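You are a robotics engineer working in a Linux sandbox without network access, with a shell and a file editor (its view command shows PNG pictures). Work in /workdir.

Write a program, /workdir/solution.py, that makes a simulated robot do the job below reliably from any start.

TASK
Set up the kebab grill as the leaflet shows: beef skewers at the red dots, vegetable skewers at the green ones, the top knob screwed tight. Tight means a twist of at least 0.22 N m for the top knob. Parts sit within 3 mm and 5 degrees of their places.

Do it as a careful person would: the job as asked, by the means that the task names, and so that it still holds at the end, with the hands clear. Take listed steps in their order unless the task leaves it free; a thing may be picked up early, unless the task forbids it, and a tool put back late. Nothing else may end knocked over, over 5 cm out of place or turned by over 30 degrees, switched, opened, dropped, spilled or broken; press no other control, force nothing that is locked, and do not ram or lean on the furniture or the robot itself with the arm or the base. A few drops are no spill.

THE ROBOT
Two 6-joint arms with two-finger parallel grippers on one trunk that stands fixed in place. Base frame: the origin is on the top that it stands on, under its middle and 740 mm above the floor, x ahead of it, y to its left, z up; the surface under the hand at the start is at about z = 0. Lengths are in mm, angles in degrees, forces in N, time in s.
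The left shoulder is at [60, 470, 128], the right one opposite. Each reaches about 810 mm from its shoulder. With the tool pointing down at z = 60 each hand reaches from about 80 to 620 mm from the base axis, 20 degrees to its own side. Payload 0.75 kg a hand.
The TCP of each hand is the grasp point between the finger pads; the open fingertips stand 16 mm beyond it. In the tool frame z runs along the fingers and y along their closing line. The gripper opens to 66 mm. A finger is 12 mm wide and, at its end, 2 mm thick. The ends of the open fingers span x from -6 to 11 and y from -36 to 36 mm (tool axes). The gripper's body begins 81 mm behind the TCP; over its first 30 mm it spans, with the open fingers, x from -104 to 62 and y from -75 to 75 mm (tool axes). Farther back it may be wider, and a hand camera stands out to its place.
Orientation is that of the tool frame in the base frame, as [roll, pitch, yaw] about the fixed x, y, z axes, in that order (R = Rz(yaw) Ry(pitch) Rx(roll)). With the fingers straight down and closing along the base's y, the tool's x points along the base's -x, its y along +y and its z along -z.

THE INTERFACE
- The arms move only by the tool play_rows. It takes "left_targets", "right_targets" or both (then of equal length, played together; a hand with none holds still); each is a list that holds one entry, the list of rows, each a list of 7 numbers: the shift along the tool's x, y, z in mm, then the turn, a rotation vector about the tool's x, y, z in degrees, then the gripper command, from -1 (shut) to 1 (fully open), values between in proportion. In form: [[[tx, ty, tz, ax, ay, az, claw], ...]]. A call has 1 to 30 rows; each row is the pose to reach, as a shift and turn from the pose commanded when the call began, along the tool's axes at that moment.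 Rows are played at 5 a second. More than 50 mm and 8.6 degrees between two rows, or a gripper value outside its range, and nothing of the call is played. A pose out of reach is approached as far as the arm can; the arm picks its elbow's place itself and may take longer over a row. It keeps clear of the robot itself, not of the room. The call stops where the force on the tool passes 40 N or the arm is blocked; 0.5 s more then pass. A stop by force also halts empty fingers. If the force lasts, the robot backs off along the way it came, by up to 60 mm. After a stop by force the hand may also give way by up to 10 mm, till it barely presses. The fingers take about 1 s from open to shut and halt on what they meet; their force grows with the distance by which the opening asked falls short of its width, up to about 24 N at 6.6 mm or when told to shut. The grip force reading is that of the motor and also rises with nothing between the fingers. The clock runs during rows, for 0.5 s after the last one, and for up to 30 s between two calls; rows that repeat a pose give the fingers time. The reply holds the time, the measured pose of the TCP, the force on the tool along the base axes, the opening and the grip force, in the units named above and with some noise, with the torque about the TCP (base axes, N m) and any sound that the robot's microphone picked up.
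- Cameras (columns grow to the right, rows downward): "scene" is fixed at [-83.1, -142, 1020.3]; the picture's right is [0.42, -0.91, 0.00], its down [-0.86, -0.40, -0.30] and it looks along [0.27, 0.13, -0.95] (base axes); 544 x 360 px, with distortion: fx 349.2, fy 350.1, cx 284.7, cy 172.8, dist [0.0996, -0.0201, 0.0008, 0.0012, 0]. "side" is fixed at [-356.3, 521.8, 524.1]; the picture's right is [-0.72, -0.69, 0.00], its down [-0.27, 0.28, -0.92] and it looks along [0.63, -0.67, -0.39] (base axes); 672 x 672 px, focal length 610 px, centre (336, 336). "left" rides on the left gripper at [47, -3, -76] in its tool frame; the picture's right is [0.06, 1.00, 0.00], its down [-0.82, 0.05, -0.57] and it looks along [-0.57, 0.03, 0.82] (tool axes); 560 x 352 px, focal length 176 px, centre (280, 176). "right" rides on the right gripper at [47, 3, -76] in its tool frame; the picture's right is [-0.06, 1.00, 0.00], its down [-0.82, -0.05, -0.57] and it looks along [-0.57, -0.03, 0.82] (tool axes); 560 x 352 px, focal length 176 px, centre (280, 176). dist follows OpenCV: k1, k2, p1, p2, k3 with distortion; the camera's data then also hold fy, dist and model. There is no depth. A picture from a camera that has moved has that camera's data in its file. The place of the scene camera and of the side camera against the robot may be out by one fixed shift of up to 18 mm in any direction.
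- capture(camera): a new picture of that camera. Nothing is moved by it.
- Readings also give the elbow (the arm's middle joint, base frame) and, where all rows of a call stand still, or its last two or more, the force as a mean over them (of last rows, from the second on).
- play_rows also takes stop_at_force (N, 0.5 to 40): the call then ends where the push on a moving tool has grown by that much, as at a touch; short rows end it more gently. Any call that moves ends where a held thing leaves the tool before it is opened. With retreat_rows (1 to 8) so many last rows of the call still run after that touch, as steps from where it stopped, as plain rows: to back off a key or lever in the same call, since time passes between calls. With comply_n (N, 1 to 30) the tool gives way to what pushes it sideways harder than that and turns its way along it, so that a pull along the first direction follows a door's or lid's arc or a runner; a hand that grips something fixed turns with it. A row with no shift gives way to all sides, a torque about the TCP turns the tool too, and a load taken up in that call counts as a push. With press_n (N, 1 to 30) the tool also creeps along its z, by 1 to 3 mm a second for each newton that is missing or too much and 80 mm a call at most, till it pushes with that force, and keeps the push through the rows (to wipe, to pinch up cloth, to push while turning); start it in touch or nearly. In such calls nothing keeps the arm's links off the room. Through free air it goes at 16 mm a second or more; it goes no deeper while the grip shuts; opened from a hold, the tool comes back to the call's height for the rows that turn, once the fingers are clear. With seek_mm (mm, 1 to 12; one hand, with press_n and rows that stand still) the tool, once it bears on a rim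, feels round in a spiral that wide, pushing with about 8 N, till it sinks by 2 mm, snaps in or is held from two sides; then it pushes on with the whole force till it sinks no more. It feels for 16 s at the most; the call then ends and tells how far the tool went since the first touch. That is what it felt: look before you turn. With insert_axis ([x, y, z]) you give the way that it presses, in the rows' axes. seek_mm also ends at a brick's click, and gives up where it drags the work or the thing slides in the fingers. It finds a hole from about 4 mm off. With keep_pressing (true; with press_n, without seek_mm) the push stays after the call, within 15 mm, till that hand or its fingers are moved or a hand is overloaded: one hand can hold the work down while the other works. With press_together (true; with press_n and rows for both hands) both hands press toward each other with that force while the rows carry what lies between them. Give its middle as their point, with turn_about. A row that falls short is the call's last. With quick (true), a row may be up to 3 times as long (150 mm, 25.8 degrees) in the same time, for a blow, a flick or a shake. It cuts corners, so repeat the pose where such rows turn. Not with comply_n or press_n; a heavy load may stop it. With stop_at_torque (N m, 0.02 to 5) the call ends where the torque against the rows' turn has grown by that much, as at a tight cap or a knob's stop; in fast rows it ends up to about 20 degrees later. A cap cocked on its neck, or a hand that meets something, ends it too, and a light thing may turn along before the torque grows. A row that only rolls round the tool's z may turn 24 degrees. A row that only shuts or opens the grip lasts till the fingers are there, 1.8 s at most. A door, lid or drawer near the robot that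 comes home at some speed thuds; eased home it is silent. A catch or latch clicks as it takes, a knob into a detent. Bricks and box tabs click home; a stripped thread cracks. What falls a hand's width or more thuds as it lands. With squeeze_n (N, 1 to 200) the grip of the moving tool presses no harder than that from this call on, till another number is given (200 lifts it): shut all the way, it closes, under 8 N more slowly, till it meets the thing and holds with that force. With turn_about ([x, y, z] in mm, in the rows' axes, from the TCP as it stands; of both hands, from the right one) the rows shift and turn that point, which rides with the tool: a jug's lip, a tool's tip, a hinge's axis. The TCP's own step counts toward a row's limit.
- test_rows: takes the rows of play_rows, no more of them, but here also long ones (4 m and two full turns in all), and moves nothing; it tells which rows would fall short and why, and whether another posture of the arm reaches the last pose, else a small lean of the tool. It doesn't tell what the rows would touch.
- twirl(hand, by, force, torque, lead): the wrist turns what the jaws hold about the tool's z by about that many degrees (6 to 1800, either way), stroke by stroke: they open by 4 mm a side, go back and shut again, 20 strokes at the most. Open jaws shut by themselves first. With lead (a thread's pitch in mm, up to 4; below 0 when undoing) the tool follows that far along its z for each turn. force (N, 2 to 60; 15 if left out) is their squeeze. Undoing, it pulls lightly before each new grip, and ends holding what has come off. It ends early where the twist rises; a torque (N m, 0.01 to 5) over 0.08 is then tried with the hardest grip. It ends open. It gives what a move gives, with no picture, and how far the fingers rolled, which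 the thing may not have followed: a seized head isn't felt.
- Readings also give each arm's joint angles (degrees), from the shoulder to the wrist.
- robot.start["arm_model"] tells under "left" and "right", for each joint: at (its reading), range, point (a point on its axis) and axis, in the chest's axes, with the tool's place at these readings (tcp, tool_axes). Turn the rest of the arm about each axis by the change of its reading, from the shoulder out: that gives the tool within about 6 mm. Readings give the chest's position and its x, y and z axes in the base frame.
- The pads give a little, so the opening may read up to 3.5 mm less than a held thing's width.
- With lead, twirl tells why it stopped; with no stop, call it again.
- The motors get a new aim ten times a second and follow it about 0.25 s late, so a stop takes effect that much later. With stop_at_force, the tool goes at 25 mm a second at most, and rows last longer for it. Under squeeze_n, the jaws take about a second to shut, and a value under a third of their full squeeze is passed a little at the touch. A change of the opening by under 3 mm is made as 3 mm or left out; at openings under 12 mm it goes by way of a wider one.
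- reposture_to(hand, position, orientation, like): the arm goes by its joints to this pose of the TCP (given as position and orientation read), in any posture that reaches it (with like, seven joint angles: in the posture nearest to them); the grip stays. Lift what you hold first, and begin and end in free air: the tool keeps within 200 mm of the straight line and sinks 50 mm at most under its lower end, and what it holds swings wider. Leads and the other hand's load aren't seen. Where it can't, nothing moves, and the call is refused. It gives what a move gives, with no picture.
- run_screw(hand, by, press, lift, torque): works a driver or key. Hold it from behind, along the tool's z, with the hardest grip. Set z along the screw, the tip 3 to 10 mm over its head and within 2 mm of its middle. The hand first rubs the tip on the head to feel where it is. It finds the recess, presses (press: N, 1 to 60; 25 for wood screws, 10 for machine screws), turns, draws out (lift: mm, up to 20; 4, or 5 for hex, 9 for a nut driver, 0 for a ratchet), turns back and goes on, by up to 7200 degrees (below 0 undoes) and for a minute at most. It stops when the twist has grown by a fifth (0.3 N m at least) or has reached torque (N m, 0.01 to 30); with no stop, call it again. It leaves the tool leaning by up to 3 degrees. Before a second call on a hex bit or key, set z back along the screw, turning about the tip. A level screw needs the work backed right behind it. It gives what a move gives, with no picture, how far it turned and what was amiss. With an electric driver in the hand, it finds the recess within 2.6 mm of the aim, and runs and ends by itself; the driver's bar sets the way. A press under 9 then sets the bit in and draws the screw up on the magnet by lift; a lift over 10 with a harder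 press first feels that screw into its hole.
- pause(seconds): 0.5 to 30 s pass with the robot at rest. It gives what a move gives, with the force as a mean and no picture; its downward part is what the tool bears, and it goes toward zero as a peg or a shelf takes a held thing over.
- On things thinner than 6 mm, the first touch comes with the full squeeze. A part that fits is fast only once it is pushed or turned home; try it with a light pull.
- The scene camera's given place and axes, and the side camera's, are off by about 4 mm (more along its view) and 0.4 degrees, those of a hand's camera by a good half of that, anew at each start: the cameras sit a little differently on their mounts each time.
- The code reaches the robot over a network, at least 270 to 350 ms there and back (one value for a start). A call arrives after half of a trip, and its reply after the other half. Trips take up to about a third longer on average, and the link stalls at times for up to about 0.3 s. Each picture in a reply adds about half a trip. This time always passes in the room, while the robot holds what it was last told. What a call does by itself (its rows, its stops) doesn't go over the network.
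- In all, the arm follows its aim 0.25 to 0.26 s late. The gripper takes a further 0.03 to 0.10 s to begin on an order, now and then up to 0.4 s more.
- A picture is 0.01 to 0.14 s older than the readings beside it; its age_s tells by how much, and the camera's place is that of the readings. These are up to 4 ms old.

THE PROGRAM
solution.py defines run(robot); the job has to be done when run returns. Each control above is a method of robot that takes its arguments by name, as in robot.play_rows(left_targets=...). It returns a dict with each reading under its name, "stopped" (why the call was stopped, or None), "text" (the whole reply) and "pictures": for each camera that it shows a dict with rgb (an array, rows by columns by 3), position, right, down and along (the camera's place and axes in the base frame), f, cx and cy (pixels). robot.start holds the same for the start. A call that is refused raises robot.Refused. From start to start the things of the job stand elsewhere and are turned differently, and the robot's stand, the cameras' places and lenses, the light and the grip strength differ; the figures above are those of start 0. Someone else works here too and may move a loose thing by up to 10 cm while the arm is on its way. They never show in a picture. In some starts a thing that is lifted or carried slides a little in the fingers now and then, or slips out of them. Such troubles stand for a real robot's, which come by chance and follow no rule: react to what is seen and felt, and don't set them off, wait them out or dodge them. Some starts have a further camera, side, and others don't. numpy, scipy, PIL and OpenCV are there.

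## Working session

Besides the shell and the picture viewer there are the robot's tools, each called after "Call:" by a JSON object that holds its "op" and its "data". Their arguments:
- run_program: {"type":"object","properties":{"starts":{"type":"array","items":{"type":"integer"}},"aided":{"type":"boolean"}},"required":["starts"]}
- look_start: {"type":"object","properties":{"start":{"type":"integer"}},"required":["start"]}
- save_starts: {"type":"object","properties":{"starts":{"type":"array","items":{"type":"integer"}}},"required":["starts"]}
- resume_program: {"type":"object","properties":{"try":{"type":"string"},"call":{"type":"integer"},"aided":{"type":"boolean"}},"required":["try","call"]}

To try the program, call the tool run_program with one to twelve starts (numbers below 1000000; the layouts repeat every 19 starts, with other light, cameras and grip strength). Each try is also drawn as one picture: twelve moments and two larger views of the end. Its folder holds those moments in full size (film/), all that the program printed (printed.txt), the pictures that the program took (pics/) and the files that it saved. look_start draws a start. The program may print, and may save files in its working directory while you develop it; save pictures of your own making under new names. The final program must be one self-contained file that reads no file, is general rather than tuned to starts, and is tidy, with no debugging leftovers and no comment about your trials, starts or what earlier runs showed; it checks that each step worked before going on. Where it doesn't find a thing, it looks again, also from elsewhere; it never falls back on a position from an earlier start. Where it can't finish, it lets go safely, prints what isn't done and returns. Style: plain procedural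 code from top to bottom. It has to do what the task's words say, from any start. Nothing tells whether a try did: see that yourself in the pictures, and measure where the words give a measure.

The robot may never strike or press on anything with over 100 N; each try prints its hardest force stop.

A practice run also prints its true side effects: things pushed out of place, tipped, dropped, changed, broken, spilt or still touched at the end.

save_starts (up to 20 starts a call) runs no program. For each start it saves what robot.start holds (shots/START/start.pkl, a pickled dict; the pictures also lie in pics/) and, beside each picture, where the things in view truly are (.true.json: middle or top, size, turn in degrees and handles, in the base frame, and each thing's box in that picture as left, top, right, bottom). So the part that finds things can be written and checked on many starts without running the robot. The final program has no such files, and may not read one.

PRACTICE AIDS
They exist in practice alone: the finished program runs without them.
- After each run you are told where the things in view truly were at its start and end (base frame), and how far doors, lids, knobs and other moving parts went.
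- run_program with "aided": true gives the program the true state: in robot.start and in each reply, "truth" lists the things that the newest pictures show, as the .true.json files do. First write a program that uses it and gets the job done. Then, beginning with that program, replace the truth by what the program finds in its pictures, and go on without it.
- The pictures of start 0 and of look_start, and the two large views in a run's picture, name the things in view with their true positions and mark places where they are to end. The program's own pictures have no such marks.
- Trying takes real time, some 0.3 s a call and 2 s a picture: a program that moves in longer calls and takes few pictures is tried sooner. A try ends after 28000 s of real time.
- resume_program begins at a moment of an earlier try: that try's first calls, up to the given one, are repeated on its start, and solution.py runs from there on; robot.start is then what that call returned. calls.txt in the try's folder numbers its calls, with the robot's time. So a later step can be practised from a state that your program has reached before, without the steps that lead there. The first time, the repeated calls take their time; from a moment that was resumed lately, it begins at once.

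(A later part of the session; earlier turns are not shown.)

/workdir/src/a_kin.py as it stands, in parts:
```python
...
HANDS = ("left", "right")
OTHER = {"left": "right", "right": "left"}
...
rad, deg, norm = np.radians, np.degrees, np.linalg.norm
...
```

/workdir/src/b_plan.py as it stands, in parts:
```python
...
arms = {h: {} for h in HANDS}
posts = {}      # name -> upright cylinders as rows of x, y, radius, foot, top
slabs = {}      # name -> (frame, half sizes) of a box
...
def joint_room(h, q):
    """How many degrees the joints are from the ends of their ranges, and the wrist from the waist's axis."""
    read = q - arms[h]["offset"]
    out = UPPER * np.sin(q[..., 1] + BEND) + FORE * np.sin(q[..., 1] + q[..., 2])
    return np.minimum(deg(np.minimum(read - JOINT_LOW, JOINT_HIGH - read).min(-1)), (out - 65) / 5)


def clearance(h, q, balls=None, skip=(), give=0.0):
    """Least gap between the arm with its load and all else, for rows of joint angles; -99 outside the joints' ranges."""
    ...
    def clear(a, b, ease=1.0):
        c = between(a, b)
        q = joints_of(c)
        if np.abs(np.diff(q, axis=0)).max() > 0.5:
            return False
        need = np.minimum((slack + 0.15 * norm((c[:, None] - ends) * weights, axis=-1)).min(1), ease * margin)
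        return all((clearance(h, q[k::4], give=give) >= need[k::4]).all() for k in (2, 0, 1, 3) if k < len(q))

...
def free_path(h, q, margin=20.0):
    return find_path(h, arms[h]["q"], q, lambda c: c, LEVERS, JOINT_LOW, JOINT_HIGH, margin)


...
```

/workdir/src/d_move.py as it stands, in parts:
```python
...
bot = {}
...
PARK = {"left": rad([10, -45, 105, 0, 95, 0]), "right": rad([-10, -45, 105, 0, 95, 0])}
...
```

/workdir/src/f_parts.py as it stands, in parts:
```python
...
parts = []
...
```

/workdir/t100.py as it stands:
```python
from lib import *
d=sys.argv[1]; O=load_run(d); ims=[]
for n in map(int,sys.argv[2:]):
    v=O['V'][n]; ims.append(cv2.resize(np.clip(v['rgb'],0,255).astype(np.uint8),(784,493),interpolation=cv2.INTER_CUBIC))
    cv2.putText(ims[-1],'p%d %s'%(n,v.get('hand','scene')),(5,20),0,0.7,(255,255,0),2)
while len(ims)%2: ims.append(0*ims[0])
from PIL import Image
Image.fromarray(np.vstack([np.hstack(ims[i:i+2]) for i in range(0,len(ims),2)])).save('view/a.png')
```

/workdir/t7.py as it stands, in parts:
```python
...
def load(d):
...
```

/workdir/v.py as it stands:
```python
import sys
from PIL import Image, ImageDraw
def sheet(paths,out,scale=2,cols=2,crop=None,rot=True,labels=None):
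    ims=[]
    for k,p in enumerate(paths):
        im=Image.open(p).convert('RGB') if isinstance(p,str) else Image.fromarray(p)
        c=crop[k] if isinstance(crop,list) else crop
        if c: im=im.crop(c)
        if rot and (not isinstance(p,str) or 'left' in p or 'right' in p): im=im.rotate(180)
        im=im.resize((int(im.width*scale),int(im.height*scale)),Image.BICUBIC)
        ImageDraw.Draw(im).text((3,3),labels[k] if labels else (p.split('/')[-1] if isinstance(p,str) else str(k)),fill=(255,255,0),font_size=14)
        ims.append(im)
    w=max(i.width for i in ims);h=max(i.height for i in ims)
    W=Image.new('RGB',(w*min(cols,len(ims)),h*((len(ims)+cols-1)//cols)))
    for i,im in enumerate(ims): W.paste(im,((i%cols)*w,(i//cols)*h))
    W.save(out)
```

View /workdir/view/a.png

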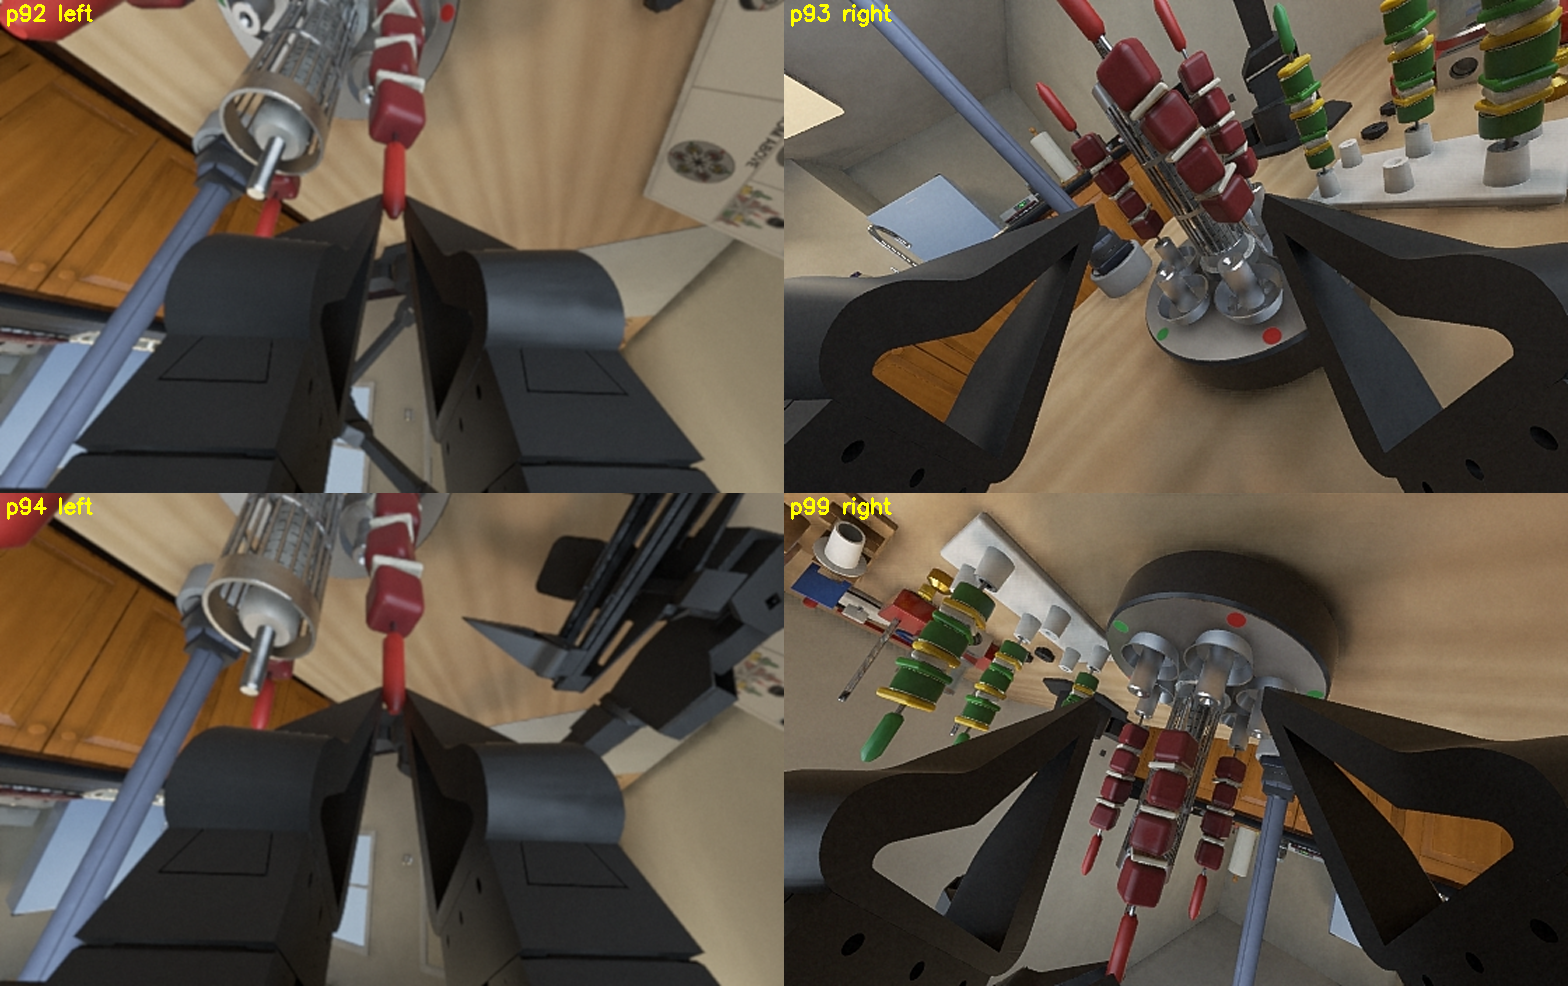

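```bash
cd /workdir; sed -n 208,216p runs/019_start301/log.txt | cut -c1-260; python - <<'E'
import pickle,numpy as np
np.set_printoptions(precision=1,suppress=True,linewidth=200)
O=pickle.load(open('/workdir/runs/019_start301/out.pkl','rb'))
for n,name,o in O['trace']:
    if 290<=n<=301: print(n,name,o['right_position'],o['right_orientation'],o['right_force'],o['right_joint angles'],o['right_opening'])
E
grep -n -E "^(29[5-9]|30[0-1])" runs/019_start301/calls.txt | cut -c1-300; for s in 304 305; do echo == $s; awk '/FAULT rack/&&!f{f=1} f' runs/019_start$s/log.txt | grep -E "FAULT|MOUNT|TROUBLE|locate|LOOK|scan|shut|PUT" | cut -c1-170 | head -44; done
```

```text
289 738s p65 scan [ 195. -330.    0.] 0.80 [ 215.4 -329.1   26.9] 117.80
289 738s p65 MOUNT cup 6 5 right -24.54 50.00 over [ 98.   31.  138.8 -46.3  83.8 137.7]
289 738s p65 PINCH cup 6 right 80 0 2.20
292 750s p66 locate cup 6 0.78 [ 0.   0.2 -1.2]
294 752s p67 locate cup 6 0.69 [-0.6  1.2  2.8]
298 757s p67 play_rows | stopped in row 1 (right hand): the force on the tool passed its limit at 43 N (the readings are from after the stop); the commanded pose is now the measured one | 
298 758s p67 TROUBLE a move was stopped in row 1 (right hand): the force on the tool passed its limit at 43 N (the readings are from after the stop); the commanded pose is now the measured one
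298 758s p67 CHECKPOINT trouble
304 773s p68 LOOK FOR cup 6 [ 196.7 -327.4    0. ] [((192, -330), 0.71), ((127, -387), 0.2), ((150, -310), 0.13)]
290 play_rows [159.8, -361.0, 120.4] [171.7, -41.1, -125.2] [0.0, -1.3, 0.8] [45.1, -5.8, 0.0, 128.7, 1.8, 98.8, -7.1] 44.1
291 play_rows [157.0, -302.6, 132.6] [145.9, -34.2, 2.3] [0.3, 0.5, -0.7] [90.1, -6.7, 0.0, 129.8, -29.3, 94.7, -73.7] 44.1
293 play_rows [158.0, -302.4, 51.0] [145.0, -34.8, 2.9] [-0.3, 0.8, 2.6] [90.3, 6.0, 0.0, 135.5, -30.1, 79.5, -64.6] 44.1
295 play_rows [162.3, -308.2, 43.8] [144.3, -35.6, 3.6] [-0.2, 0.4, 1.1] [89.8, 7.1, 0.0, 136.9, -31.4, 77.9, -63.3] 44.1
296 play_rows [176.4, -322.2, 24.6] [144.7, -35.9, 3.8] [-12.4, 5.4, 20.9] [87.0, 8.9, 0.0, 140.7, -34.9, 72.1, -61.3] 42.3
297 play_rows [176.7, -321.9, 24.1] [145.0, -36.1, 4.0] [-20.8, 5.4, 32.3] [87.2, 8.9, 0.0, 140.9, -35.2, 71.8, -60.9] 41.6
298 play_rows [176.4, -322.9, 24.5] [144.7, -36.2, 4.1] [-2.9, 0.7, 5.7] [87.4, 8.8, 0.0, 141.0, -35.1, 72.0, -60.9] 43.4
299 play_rows [152.2, -298.4, 53.9] [145.1, -36.1, 4.0] [0.7, 0.9, -1.8] [92.5, 6.1, 0.0, 135.1, -30.4, 80.5, -63.1] 44.4
300 play_rows [150.8, -299.5, 143.8] [144.7, -35.3, 4.5] [-0.3, 0.6, -1.5] [92.6, -7.0, 0.0, 128.4, -29.8, 97.6, -73.8] 44.4
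301 reposture_to [150.8, -299.3, 143.8] [144.8, -35.3, 4.5] [0.5, 0.9, 0.1] [92.6, -7.1, 0.0, 128.4, -29.8, 97.6, -73.8] 44.4
295:295 754.3 s play_rows
296:296 756.3 s play_rows
297:297 757.3 s play_rows
298:298 758.5 s play_rows
299:299 760.6 s play_rows
300:300 763.3 s play_rows
301:301 764.3 s reposture_to
== 304
240 566s p50 FAULT rack (40, 50, 15)
240 566s p50 MOUNT beef skewer 3 5 left 15.49 35.00 under [ -75.4  -16.   122.7   33.7   84.9 -112. ]
244 578s p51 locate beef skewer 3 0.00 [0. 0. 0.]
244 578s p51 TROUBLE the beef skewer isn't where it was
253 596s p55 LOOK FOR beef skewer 3 [188.5 244.2   0. ] [((292, 497), 0.41), ((430, 497), 0.12)]
253 596s p55 TROUBLE the left arm has no clear way back
262 628s p59 LOOK FOR beef skewer 3 [266.1 206.1   0. ] []
264 634s p60 scan [266.1 206.1   9.8] 0.78 [268.7 206.4   8.2] 0.00
264 634s p60 MOUNT beef skewer 2 5 left 15.49 35.00 under [-15.   -6.6 113.3 -33.8  84.7 111.7]
268 646s p61 locate beef skewer 2 0.86 [ 3.7 -0.8 -0.1]
270 648s p62 locate beef skewer 2 0.71 [-0.   0.6 -0. ]
273 654s p62 shut [-0.6  0.2 -0.7] 8.70 31.10
291 689s p66 MOUNT beef skewer 3 1 left 20.90 25.00 under [-48.7 -19.2 122.3  -6.   52.6  13.9]
295 700s p67 locate beef skewer 3 0.76 [ 1.7 -2.5 -0. ]
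297 702s p68 locate beef skewer 3 0.71 [-1.2  0.7  0. ]
300 708s p68 shut [-0.1  0.3 -0.2] 8.60 31.00
314 736s p72 MOUNT beef skewer 1 3 left 23.48 25.00 under [-80.5 -22.9 125.   25.6  75.1 -86.6]
319 749s p73 locate beef skewer 1 0.93 [2.9 0.8 0. ]
321 752s p74 locate beef skewer 1 0.76 [-0.3 -0.1  0. ]
325 758s p74 shut [-0.4  0.8 -0.1] 8.60 31.20
340 790s p78 FAULT rack (-30, 60, 0)
340 790s p78 MOUNT vegetable skewer 1 4 left 15.29 25.00 under [ -54.5   -8.6  111.9   24.3   84.  -108.6]
345 805s p79 locate vegetable skewer 1 0.00 [0. 0. 0.]
345 805s p79 TROUBLE the vegetable skewer isn't where it was
354 846s p83 LOOK FOR vegetable skewer 1 [208.2 186.3   0. ] []
358 861s p84 scan [208.2 186.3   9.8] 0.74 [208.5 185.2   6.1] 0.00
358 861s p84 MOUNT vegetable skewer 2 4 left 15.29 25.00 under [-28.7  -6.3 109.4 -25.2  70.3  78.5]
362 873s p85 locate vegetable skewer 2 0.75 [ 3.6 -2.7 -0. ]
364 875s p86 locate vegetable skewer 2 0.66 [-0.5  0.9 -0.1]
367 880s p86 shut [-0.1  0.7 -1.6] 8.60 30.90
402 946s p92 shut [-0.4 -0.7  1.8] 8.60 30.80
411 964s p93 shut [-0.6 -0.4  0.9] 8.60 30.90
416 974s p94 MOUNT vegetable skewer 1 0 left 16.80 25.00 under [-78.3  -8.4 112.3  25.7  76.7 -94.5]
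420 986s p95 locate vegetable skewer 1 0.68 [ 4.8 -1.1  0. ]
422 988s p96 locate vegetable skewer 1 0.77 [ 2.9  1.3 -0. ]
425 994s p96 shut [-0.5  0.7 -1.9] 8.20 31.20
442 1032s p100 FAULT rack (50, -20, 0)
442 1032s p100 MOUNT vegetable skewer 3 2 left 19.48 25.00 under [-28.   -7.  110.2 -25.5  79.   97.5]
447 1046s p101 locate vegetable skewer 3 0.00 [0. 0. 0.]
447 1046s p101 TROUBLE the vegetable skewer isn't where it was
457 1071s p105 LOOK FOR vegetable skewer 3 [248.9 268.9   0. ] []
457 1071s p105 TROUBLE the left arm has no clear way back
465 1099s p109 LOOK FOR vegetable skewer 3 [244.9 265.8   0. ] []
467 1106s p110 scan [244.9 265.8   9.8] 0.86 [250.3 262.    8.1] 0.00
== 305
272 645s p56 FAULT rack (-40, 40, -20)
272 645s p56 MOUNT beef skewer 1 3 left 23.47 25.00 under [ -59.1  -16.7  119.3   19.2   93.5 -130.6]
278 666s p57 locate beef skewer 1 0.74 [-9.8 19.6  0. ]
280 669s p58 locate beef skewer 1 0.63 [0.4 2.7 0. ]
283 674s p58 shut [ 0.3  0.7 -1.5] 8.70 32.90
297 706s p62 MOUNT beef skewer 3 5 left 18.84 25.00 under [ -54.7  -34.2  132.4   20.5   96.3 -125. ]
301 719s p63 locate beef skewer 3 0.44 [-13.2  21.5   0. ]
303 721s p64 locate beef skewer 3 0.00 [0. 0. 0.]
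303 721s p64 TROUBLE the beef skewer isn't where it was
304 724s p64 TROUBLE the left arm has no clear way back
304 724s p64 TROUBLE the left arm has no clear way back
304 724s p64 TROUBLE the left arm has no clear way back
304 724s p64 TROUBLE the left arm has no clear way back
304 724s p64 TROUBLE the left arm has no clear way back
304 724s p64 TROUBLE the left arm has no clear way back
304 724s p64 TROUBLE the left arm has no clear way back
304 724s p64 TROUBLE the left arm has no clear way back
304 724s p64 TROUBLE the left arm has no clear way back
304 724s p64 TROUBLE the left arm has no clear way back
304 724s p64 TROUBLE the left arm has no clear way back
304 724s p64 TROUBLE the left arm has no clear way back
```

```bash
cd /workdir; cat >> lib.py <<'E'
def set_state(O,n):
    S=pickle.loads(O['states'][n])
    for d,k in ((arms,'arms'),(posts,'posts'),(slabs,'slabs'),(grill,'grill')): d.clear(); d.update(S[k])
    for h in HANDS: arms[h]['blank']=O['arms'][h]['blank']
    bot.update(S['bot']); bot['first scene']=np.float32(O['first']); parts[:]=S['parts']
def blame(h,q,balls=None):
    names=list(posts)+list(slabs)+[OTHER[h]]; out={}
    posts['far']=np.array([[9999,9999,1,0,1.]])
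    for n in names:
        c=clearance(h,q,balls,skip=[m for m in names if m!=n]).min()
        if c<30: out[n]=round(float(c),1)
    out['floor/self']=round(float(clearance(h,q,balls,skip=names).min()),1); out['joints']=round(float(joint_room(h,np.atleast_2d(q)).min()),1)
    del posts['far']; return out
E
cat > t101.py <<'E'
from lib import *
for d,n in (('runs/019_start305',304),('runs/019_start304',253),('runs/019_start304',457)):
    O=pickle.load(open(d+'/out.pkl','rb')); set_state(O,n); h='left'
    print(d,n,deg(arms[h]['q']),arms[h]['T'][:3,3],blame(h,arms[h]['q']),'PARK',blame(h,PARK[h]), slabs.get('unknown',[np.eye(4),0])[0][:3,3],slabs.get('unknown',[0,0])[1])
    for m in (25,12):
        t=time.time(); p=free_path(h,PARK[h],m); print(m,p is not None,time.time()-t)
E
python t101.py; python t100.py runs/019_start305 63 64; cat runs/019_start305/printed.txt | tail -5
```

```text
runs/019_start305 304 [ -64.55  -34.32  116.73   19.25  114.56 -129.18] [164.66 389.4  268.02] {'unknown': -42.6, 'floor/self': 87.6, 'joints': 3.6} PARK {'unknown': -10.8, 'floor/self': 152.6, 'joints': 5.0} [179.33 429.22  -0.15] [130 130 205]
25 False 1.4633147716522217
12 False 1.166827917098999
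runs/019_start304 253 [  15.4   -19.34  101.15  -38.72  101.78 -132.31] [319.18 414.56 316.76] {'unknown': 5.8, 'floor/self': 166.5, 'joints': 18.3} PARK {'unknown': -0.2, 'floor/self': 152.6, 'joints': 5.0} [188.51 244.22  -2.22] [170 170 205]
25 False 1.16436767578125
12 False 1.421917200088501
runs/019_start304 457 [-19.48   6.5   60.47 -15.77 115.84 122.99] [380.09 304.99 343.45] {'unknown': -24.3, 'floor/self': 163.2, 'joints': 4.2} PARK {'unknown': 22.5, 'floor/self': 152.6, 'joints': 5.0} [248.89 268.94  -2.22] [170 170 205]
25 False 1.2956414222717285
12 False 1.832719326019287
Trying again: the left arm has no clear way back
While clearing up: the left arm has no clear way back
While clearing up: the left arm has no clear way back
Not done: beef skewer, vegetable skewer, vegetable skewer, vegetable skewer, star, knob, tightening
real 1185 cpu 75+3 MB 448
```

```bash
cd /workdir; for d in runs/01[2349]_start*; do [ -f $d/log.txt ] && awk -v d=$(basename $d) '/MOUNT/{m=$5" "$6; st="take"} /shut/{st="lift"} /bring/{st="carry"} / at /{st="insert"} /PINCH/{m=m" pinch"} /TROUBLE/&&/left the tool|in the fingers/{pend=d" "m" "st" "$5" "$6" "$10" "$11} /scan/&&pend!=""{ if (NF>10) {print pend, "->", $(NF-4),$(NF-3),$(NF-2),$(NF-1),$NF; pend=""} }' $d/log.txt; done | cut -c1-150; ls -d runs/01[2349]_start* | wc -l
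```

```text
012_start0 cup 2 lift a move row 8 -> [ 244.2 -235.4 -1.8] 0.00
012_start21 cup 4 lift a move row 7 -> [ 329.6 -240.5 1.5] 0.00
012_start33 guard 1 lift a move row 8 -> [ 417.2 -176.3 0.4] 0.00
012_start33 cup 1 lift a move row 7 -> [ 93. -71.3 0.6] 0.00
013_start41 cup 1 lift a move row 8 -> 0.83 [105.7 -79. 3.1] 0.00
013_start41 beef skewer lift a move row 8 -> 0.91 [347.5 192.7 15.8] 0.00
013_start44 beef skewer carry a move row 16 -> 0.97 [193.5 275.3 9.9] 89.93
014_start110 guard 1 lift a move row 6 -> 0.79 [436.1 40.5 1.6] 0.00
014_start111 beef skewer lift the beef the fingers -> 0.74 [235.9 31.7 58.2] 0.00
014_start121 beef skewer lift a move row 8 -> 0.60 [345.4 290.9 11.5] 0.00
019_start301 cup 6 lift a move row 8 -> [ 211. -345.1 25.5] 116.18
019_start302 cup 4 lift a move row 8 -> [ 81.7 -244. 27.3] 118.48
019_start302 cup 5 lift a move row 8 -> [ 316.7 -390.2 26.4] 117.68
019_start304 star 1 lift the star fingers  -> 0.83 [488.3 133.1 -2.7] 0.00
019_start306 cup 5 carry a move row 6 -> [ -96.4 -251. 34.1] 122.67
019_start306 cup 5 lift a move row 8 -> [ 132.2 -162.4 2.8] 0.00
36
```

```bash
cd /workdir; cat dry.py fake.py t28.py | head -120; grep -n "GRASPS\[" src/[a-h]_*.py | cut -c1-150
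```

```text
exec(open('t28.py').read().split("if __name__")[0])
OUT=[]
def log(*a):
    if a[0]=='MOUNT': OUT.append('%s:%s%d%s/%d'%(a[1][:2],a[3][0],round(a[5]),a[6][0],a[4]))
    if a[0]=='bring' and not a[1]: OUT.append('FREE')
    if a[0]=='TROUBLE': OUT.append('TROUBLE %s'%a[1]); raise Exception(a[1])
    if a[0]=='peer': OUT.append('(%.1f %d %.2f)'%(a[2],a[3],a[5]))
    if a[0] in('PINCH','PUT DOWN'): OUT.append(str(a))
    if a[0]=='range': OUT.append('range %d'%(a[2]-a[1]))
def checkpoint(t): pass
locate=lambda v,k,T,*a,**kw:(T.reshape(-1,4,4)[0],1.0)
measure_hold=lambda h,p,v:None
sight_skewer=lambda *a:None
fit_base=lambda v,s,t=0:True
holding=lambda h,p:True
sits_well=lambda p,k:on_seat(p,k)
_fo=foot_of
foot_of=lambda h,p,s:np.maximum(_fo(h,p,s),[-99,-99,0])
_watch=watch
def watch(h,p):
    v=_watch(h,p)
    if v is None: OUT.append('(NONE)')
    return v
_sd=screw_down
def screw_down(p):
    try: _sd(p)
    except RuntimeError as e: OUT.append(str(e)[-12:]); p['tight']=True
if __name__=='__main__':
  for s in map(int,sys.argv[1:]):
    R=setup(s); OUT.clear(); t0=time.time()
    if not any(p['kind']=='star' for p in parts): add_part('star',frame([560,170,0]))
    try: assemble(); finish()
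    except Exception as e:
        import traceback; OUT.append(traceback.format_exc()[-600:])
    print(s,' '.join(OUT),'sim %.0f cpu %.0fs'%(R.clock,time.time()-t0),flush=True)
# offline robot: perfect joints, checks the row limits; pictures are blank
import json
def truth(s):
    th={}
    for f in glob.glob('/workdir/shots/%d/pics/*.true.json'%(s%19)):
        for t in json.load(open(f))['things']: th[(t['name'],tuple(t['centre']))]=t
    return list(th.values())
class Fake:
    class Refused(Exception): pass
    def __init__(s,n,scene=None):
        s.start=pickle.load(open('/workdir/shots/%d/start.pkl'%n,'rb')); s.start['truth']=truth(n); s.scene=scene
        s.cmd={h:read_pose(s.start,h) for h in HANDS}; s.mount={h:inv(s.cmd[h])@make_view(s.start['pictures'][h])['T'] for h in HANDS}
        s.open={h:66. for h in HANDS}; s.clock=0; s.calls=0; s.pics=0; s.width={h:0 for h in HANDS}; s.way={h:np.zeros(6) for h in HANDS}
        s.q={h:ik(h,s.cmd[h]) for h in HANDS}
    def step(s,h,T):
        qc=ik(h,T); assert norm(fk(h,qc)[:3,3]-T[:3,3])<0.1,'out of reach'
        assert np.abs(qc-s.q[h]).max()<0.5,'jump'
        g=weight_torques(h,qc); c=qc+GIVE*g; b=STICK+[0,rad(.065)*abs(g[1]),0,0,0,0]; s.q[h]=np.clip(s.q[h],c-b,c+b)
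    def reply(s):
        r={'clock':s.clock,'stopped':None,'text':''}; s.calls+=1
        for h in HANDS:
            T=fk(h,s.q[h]); r.update({h+'_position':T[:3,3].tolist(),h+'_orientation':Rotation.from_matrix(T[:3,:3]).as_euler('xyz',degrees=True).tolist(),h+'_opening':max(s.open[h],s.width[h]),h+'_force':[0,0,0],h+'_moment':[0,0,0],h+'_grasp_force':0})
        return r
    def play_rows(s,left_targets=None,right_targets=None,**k):
        for h,t in (('left',left_targets),('right',right_targets)):
            if t is None: continue
            rows=np.array(t[0]); assert 1<=len(rows)<=30,len(rows); prev=s.cmd[h]
            for r in rows:
                T=s.cmd[h]@frame(r[:3],Rotation.from_rotvec(rad(r[3:6])).as_matrix()); D=inv(prev)@T; w=deg(rotvec(D[:3,:3]))
                assert norm(D[:3,3])<=50 and norm(w)<=8.6 and -1<=r[6]<=1,('row too long',norm(D[:3,3]),w)
                prev=T; s.step(h,T)
            s.cmd[h]=prev; s.open[h]=(rows[-1,6]+1)*33; s.clock+=.2*len(rows)+.9
        return s.reply()
    def reposture_to(s,hand,position,orientation):
        s.cmd[hand]=frame(position,Rotation.from_euler('xyz',orientation,degrees=True).as_matrix()); s.step(hand,s.cmd[hand]); s.clock+=1.7
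        return s.reply()
    def pause(s,seconds): s.clock+=seconds; return s.reply()
    def capture(s,camera):
        p=dict(s.start['pictures'][camera]); s.pics+=1
        if camera in HANDS:
            T=fk(camera,s.q[camera])@s.mount[camera]; p.update(position=T[:3,3],right=T[:3,0],down=T[:3,1],along=T[:3,2])
        elif s.scene is not None: p=s.scene
        return {'pictures':{camera:p}}
# planning over all layouts with the true places
exec(open('lib.py').read()); exec(open('fake.py').read())
K={'heater collar':'collar','heater guard':'guard','drip cup':'cup','top star':'star','beef skewer':'beef skewer','vegetable skewer':'vegetable skewer'}
def setup(s):
    posts.clear(); slabs.clear(); parts.clear(); grill['on']={"post": [[0, 0, 12, 0, POST_TOP]]}
    R=Fake(s); wake(R); stand_clear(); del slabs['tall'],slabs['unknown']
    slabs['leaflet']=frame([490,-180,0],turn(1,rad(28)))@frame([100,0,160]),np.array([100,230,170])
    seen=[]
    for t in truth(s):
        c=np.array(t['centre'][:2]+[0.])
        if any(n==t['name'] and norm(c-p)<10 for n,p in seen): continue
        seen.append((t['name'],c))
        if 'base' in t['name']: grill['T']=frame(c,turn(2,dice.uniform(0,2)))
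        elif t['name'] in K: add_part(K[t['name']],frame(c+UP*(12 if 'skewer' in t['name'] else 0)))
    add_part('knob',frame([430,-110,0])); mark_base()
    posts['rack']=np.array([[*p['T'][:2,3],11,0,38] for p in parts if p['kind'] in SKEWERS])
    return R
def log(*a): pass
if __name__=='__main__':
  for s in map(int,sys.argv[1:]):
    setup(s); out=[]; t0=time.time()
    for kind,ks in (('collar',[None]),('guard',[None]),('cup',range(6)),(SKEWERS[0],(1,3,5)),(SKEWERS[1],(0,2,4)),('star',[None]),('knob',[None])):
        seats=[seat_of(kind,k) for k in ks]
        while seats:
            loose=[p for p in parts if p['kind']==kind and not p['placed']]
            if not loose: break
            seat,part,h,G,room=choose_move(loose,seats); seats=[x for x in seats if x is not seat]; part['placed']=True
            out.append('%s:%s%d%s/%d'%(kind[:2],h[0],round(deg(np.arccos(-G[2,2]))),'u' if G[2,0]<0 else 'o',room))
            grill["on"][part["name"]] = [[*apply(inv(grill["T"]), seat[:3, 3])[:2], r, SEATS[kind][0] + foot, SEATS[kind][0] + top] for r, foot, top in SHAPES[kind]]; mark_base()
    print(s,' '.join(out),'%.0fs'%(time.time()-t0),flush=True)
src/h_work.py:25:    low, past = GRASPS[kind][:2]
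src/h_work.py:40:    return room_for(h, np.stack(poses), GRASPS[kind][2] + wide * GRASPS[kind][3], skip).min(0)
src/h_work.py:62:    G = np.array([[grasp_pose(kind, rad(tilt), roll, azimuths) for roll in (0, np.pi)] for tilt in GRASPS[kind][4]])
src/h_work.py:86:    G = frame([0, 0, height], tool_axes(AZIMUTHS, rad(tilts), np.array([[0], [np.pi]]))) @ frame([0, 0, min(GRASPS[part["kind"]][1], 
src/h_work.py:106:    return abs(arms[h]["opening"] + 1.5 - GRASPS[part["kind"]][2]) < 4.5
src/h_work.py:116:    return frame(apply(G, [0, 0, 16 - GRASPS[kind][1]]) * UP, turn(2, bearing(G[:3, 1]) - np.pi / 2))
src/h_work.py:123:    set_grip(h, GRASPS[kind][2] + GRASPS[kind][3])
src/h_work.py:381:    width, spare = GRASPS[part["kind"]][2:4]
src/h_work.py:511:    G = np.vstack([grasp_pose("ring", rad(tilt), roll, np.pi - roll + rad([0, -20, 20])) for tilt in GRASPS["ring"][4] for roll in (
src/h_work.py:662:    if arm["opening"] < GRASPS[part["kind"]][2] + 6:
src/h_work.py:663:        set_grip(h, GRASPS[part["kind"]][2] + 0.75 * GRASPS[part["kind"]][3])
```

```bash
cd /workdir; grep -n -B12 -A14 "star isn't in the fingers" runs/019_start304/log.txt | cut -c1-160; grep -n -A16 "row 6" runs/019_start306/log.txt | grep -v note | cut -c1-170 | head -50
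```

```text
353-519 1221s p123 base 1.00 50 [-0.6 -0.6  0.   0.3]
354-519 1221s p123 base 0.98 55 [-0.3 -0.9 -0.1  0. ]
355-519 1221s p123 handle 3 0.81 [ 2.1  6.7 -0.6]
356-519 1221s p123 handle 5 0.66 [ 1.1  4.8 -1.4]
357-519 1221s p123 handle 1 0.71 [-2.   5.7 -0.5]
358-519 1221s p123 handle 0 0.76 [-0.3  5.4 -0.7]
359-519 1221s p123 handle 4 0.74 [-0.7  6.6  0.2]
360-519 1221s p123 handle 2 0.87 [ 0.9  6.7 -0.8]
361-519 1221s p123 MOUNT star 1 None left 12.03 20.00 under [-32.8  24.7  99.3   3.8  36.2  -9.3]
362-523 1232s p124 locate star 1 0.93 [-1.4  2.1 -0.4]
363-525 1234s p125 locate star 1 0.76 [-0.5 -0.3 -0.7]
364-528 1240s p125 shut [-0.8  0.7 -2. ] 0.00 21.30
365:528 1240s p125 TROUBLE the star isn't in the fingers
366-528 1240s p125 CHECKPOINT trouble
367-533 1250s p126 LOOK FOR star 1 [482.3 207.9   0. ] [((482, 142), 0.76), ((395, 332), 0.21)]
368-535 1257s p126 peer left 1.00 217.15 [-0.3  0.6  0.8] 0.64
369-536 1257s p127 scan [482.5 142.5   0. ] 0.83 [488.3 133.1  -2.7] 0.00
370-537 1264s p127 peer left 1.00 254.42 [0.2 0.3 0.9] 0.64
371-541 1281s p128 peer left 0.86 193.71 [-0.4 -0.3  0.9] 0.64
372-542 1281s p129 base 0.90 107 [ 0.7  0.1  0.1 -0.2]
373-542 1281s p129 base 0.69 26 [-0.1  0.5  0.1  0.1]
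374-542 1281s p129 handle 3 0.80 [0.8 6.5 0.2]
375-542 1281s p129 handle 5 0.54 [0.7 7.5 0.3]
376-542 1281s p129 handle 1 0.69 [-0.9  4.9  0.1]
377-542 1281s p129 handle 0 0.55 [ 1.8  7.1 -0.6]
378-542 1281s p129 handle 4 0.68 [-2.6  8.1 -0.2]
379-542 1281s p129 handle 2 0.73 [0.8 5.3 0.8]
93:144 384s p32 play_rows | stopped in row 6 (right hand): the held thing left the tool; the commanded pose is now the measured one | 
94:144 387s p32 TROUBLE a move was stopped in row 6 (right hand): the held thing left the tool; the commanded pose is now the measured one
95-144 387s p32 CHECKPOINT trouble
96-149 397s p33 LOOK FOR cup 5 [  95.7 -239.6    0. ] [((-2, -277), 0.51), ((40, -297), 0.12), ((-57, -210), 0.06)]
97-151 404s p33 peer right 1.00 199.99 [ 0.3 -0.   0.9] 0.64
98-152 404s p34 scan [  -2.5 -277.5    0. ] 0.98 [ -96.4 -251.    34.1] 122.67
99-152 404s p34 MOUNT cup 4 0 right 12.97 50.00 over [ 60.1  21.5 115.9   0.1  92.7   0.1]
100-155 416s p35 locate cup 4 0.79 [ 3.1  2.4 -0. ]
101-157 418s p36 locate cup 4 0.93 [0.3 0.3 0.2]
102-160 423s p36 shut [-0.8  0.2 -0.7] 17.10 26.90
103-161 426s p36 bring True 12.88 [51.4 48.  50.6 50.4 80.6 86.6]
104-164 435s p37 hold cup 0.97 [0.7 0.3 1.6] [-0.1 -2.3 -0. ]
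106-164 435s p37 base 0.61 54 [-0.2 -0.3  0.2  0.1]
107-165 437s p37   at 18.00 [-0.4  0.4 19.7] [0.8 0.4 1.6]
108-166 440s p37   at 1.00 [0.1 2.1 2.9] [-0.4  0.2  1.9]
109-167 441s p37   at -7.00 [-0.3  1.8  2.1] [ 0.6 -2.7  6. ]
110-168 442s p37   at 0.00 [-0.2  1.7  3. ] [-0.1  1.3 -0.4]
```

```bash
cd /workdir; grep -E "cup 5|TROUBLE|scan|PUT|PINCH" runs/019_start306/log.txt | cut -c1-170 | head -24; python - <<'E'
import pickle
O=pickle.load(open('/workdir/runs/019_start306/out.pkl','rb'))
for n in (32,33,34):
    print(n,[(t['centre'],t['tilt']) for t in O['truth'][n] if 'cup' in t['name']])
E
python t100.py runs/019_start306 33 34
```

```text
132 355s p30 MOUNT cup 5 0 right 12.97 50.00 over [ 89.9  18.2 121.6  -0.1  90.1  -0.1]
137 374s p31 locate cup 5 0.79 [ 2.1  3.4 -0.1]
139 377s p32 locate cup 5 0.90 [ 0.2  0.1 -0.2]
144 387s p32 TROUBLE a move was stopped in row 6 (right hand): the held thing left the tool; the commanded pose is now the measured one
149 397s p33 LOOK FOR cup 5 [  95.7 -239.6    0. ] [((-2, -277), 0.51), ((40, -297), 0.12), ((-57, -210), 0.06)]
152 404s p34 scan [  -2.5 -277.5    0. ] 0.98 [ -96.4 -251.    34.1] 122.67
229 563s p50 MOUNT cup 5 2 right -19.07 50.00 over [  77.    28.3  136.9   60.9   80.9 -153.5]
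229 563s p50 PINCH cup 5 right 80 0 11.32
233 575s p51 locate cup 5 0.26 [-8.1  3.4 -0.1]
233 575s p51 TROUBLE the cup isn't where it was
237 584s p52 LOOK FOR cup 5 [ -78.7 -250.5    0. ] [((-2, -277), 0.56), ((37, -302), 0.1), ((-57, -352), 0.09)]
240 592s p53 scan [  -2.5 -277.5    0. ] 0.93 [ -99.8 -292.2   31.7] 115.76
240 592s p53 MOUNT cup 5 2 right -8.59 50.00 over [  79.3   24.4  141.    54.2   78.9 -141.1]
240 592s p53 PINCH cup 5 right 80 1 8.26
243 604s p54 locate cup 5 0.55 [ 4.7 11.3  2.5]
245 606s p55 locate cup 5 0.33 [ 4.  -4.9  0.3]
245 606s p55 TROUBLE the cup isn't where it was
250 620s p56 LOOK FOR cup 5 [ -77.5 -281.1    0. ] [((-2, -277), 0.58), ((37, -302), 0.12), ((-57, -272), 0.11)]
253 627s p57 scan [  -2.5 -277.5    0. ] 0.78 [  27.4 -270.9   29.5] 117.01
253 627s p57 MOUNT cup 5 2 right -10.26 50.00 over [151.5  23.3 138.1 -43.7  80.1 166.4]
253 627s p57 PINCH cup 5 right 70 1 11.01
256 640s p58 locate cup 5 0.83 [-1.  -0.8 -1.3]
258 642s p59 locate cup 5 0.72 [0.4 0.1 1.1]
263 656s p59 PUT DOWN cup 5 -20.00 [ 127.1 -161.3   12.7]
32 [([332.0, -242.0, 21.0], 0), ([63.0, -281.0, 21.0], 0), ([244.0, 110.0, 66.0], 0), ([168.0, -285.0, 21.0], 0), ([418.0, -316.0, 21.0], 0), ([265.0, -367.0, 21.0], 0)]
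33 [([332.0, -242.0, 21.0], 0), ([9.0, -277.0, 19.0], 117), ([244.0, 110.0, 66.0], 0), ([168.0, -285.0, 21.0], 0), ([418.0, -316.0, 21.0], 0), ([265.0, -367.0, 21.0], 0)]
34 [([332.0, -242.0, 21.0], 0), ([9.0, -277.0, 19.0], 117), ([244.0, 110.0, 66.0], 0), ([168.0, -285.0, 21.0], 0), ([418.0, -316.0, 21.0], 0), ([265.0, -367.0, 21.0], 0)]
```

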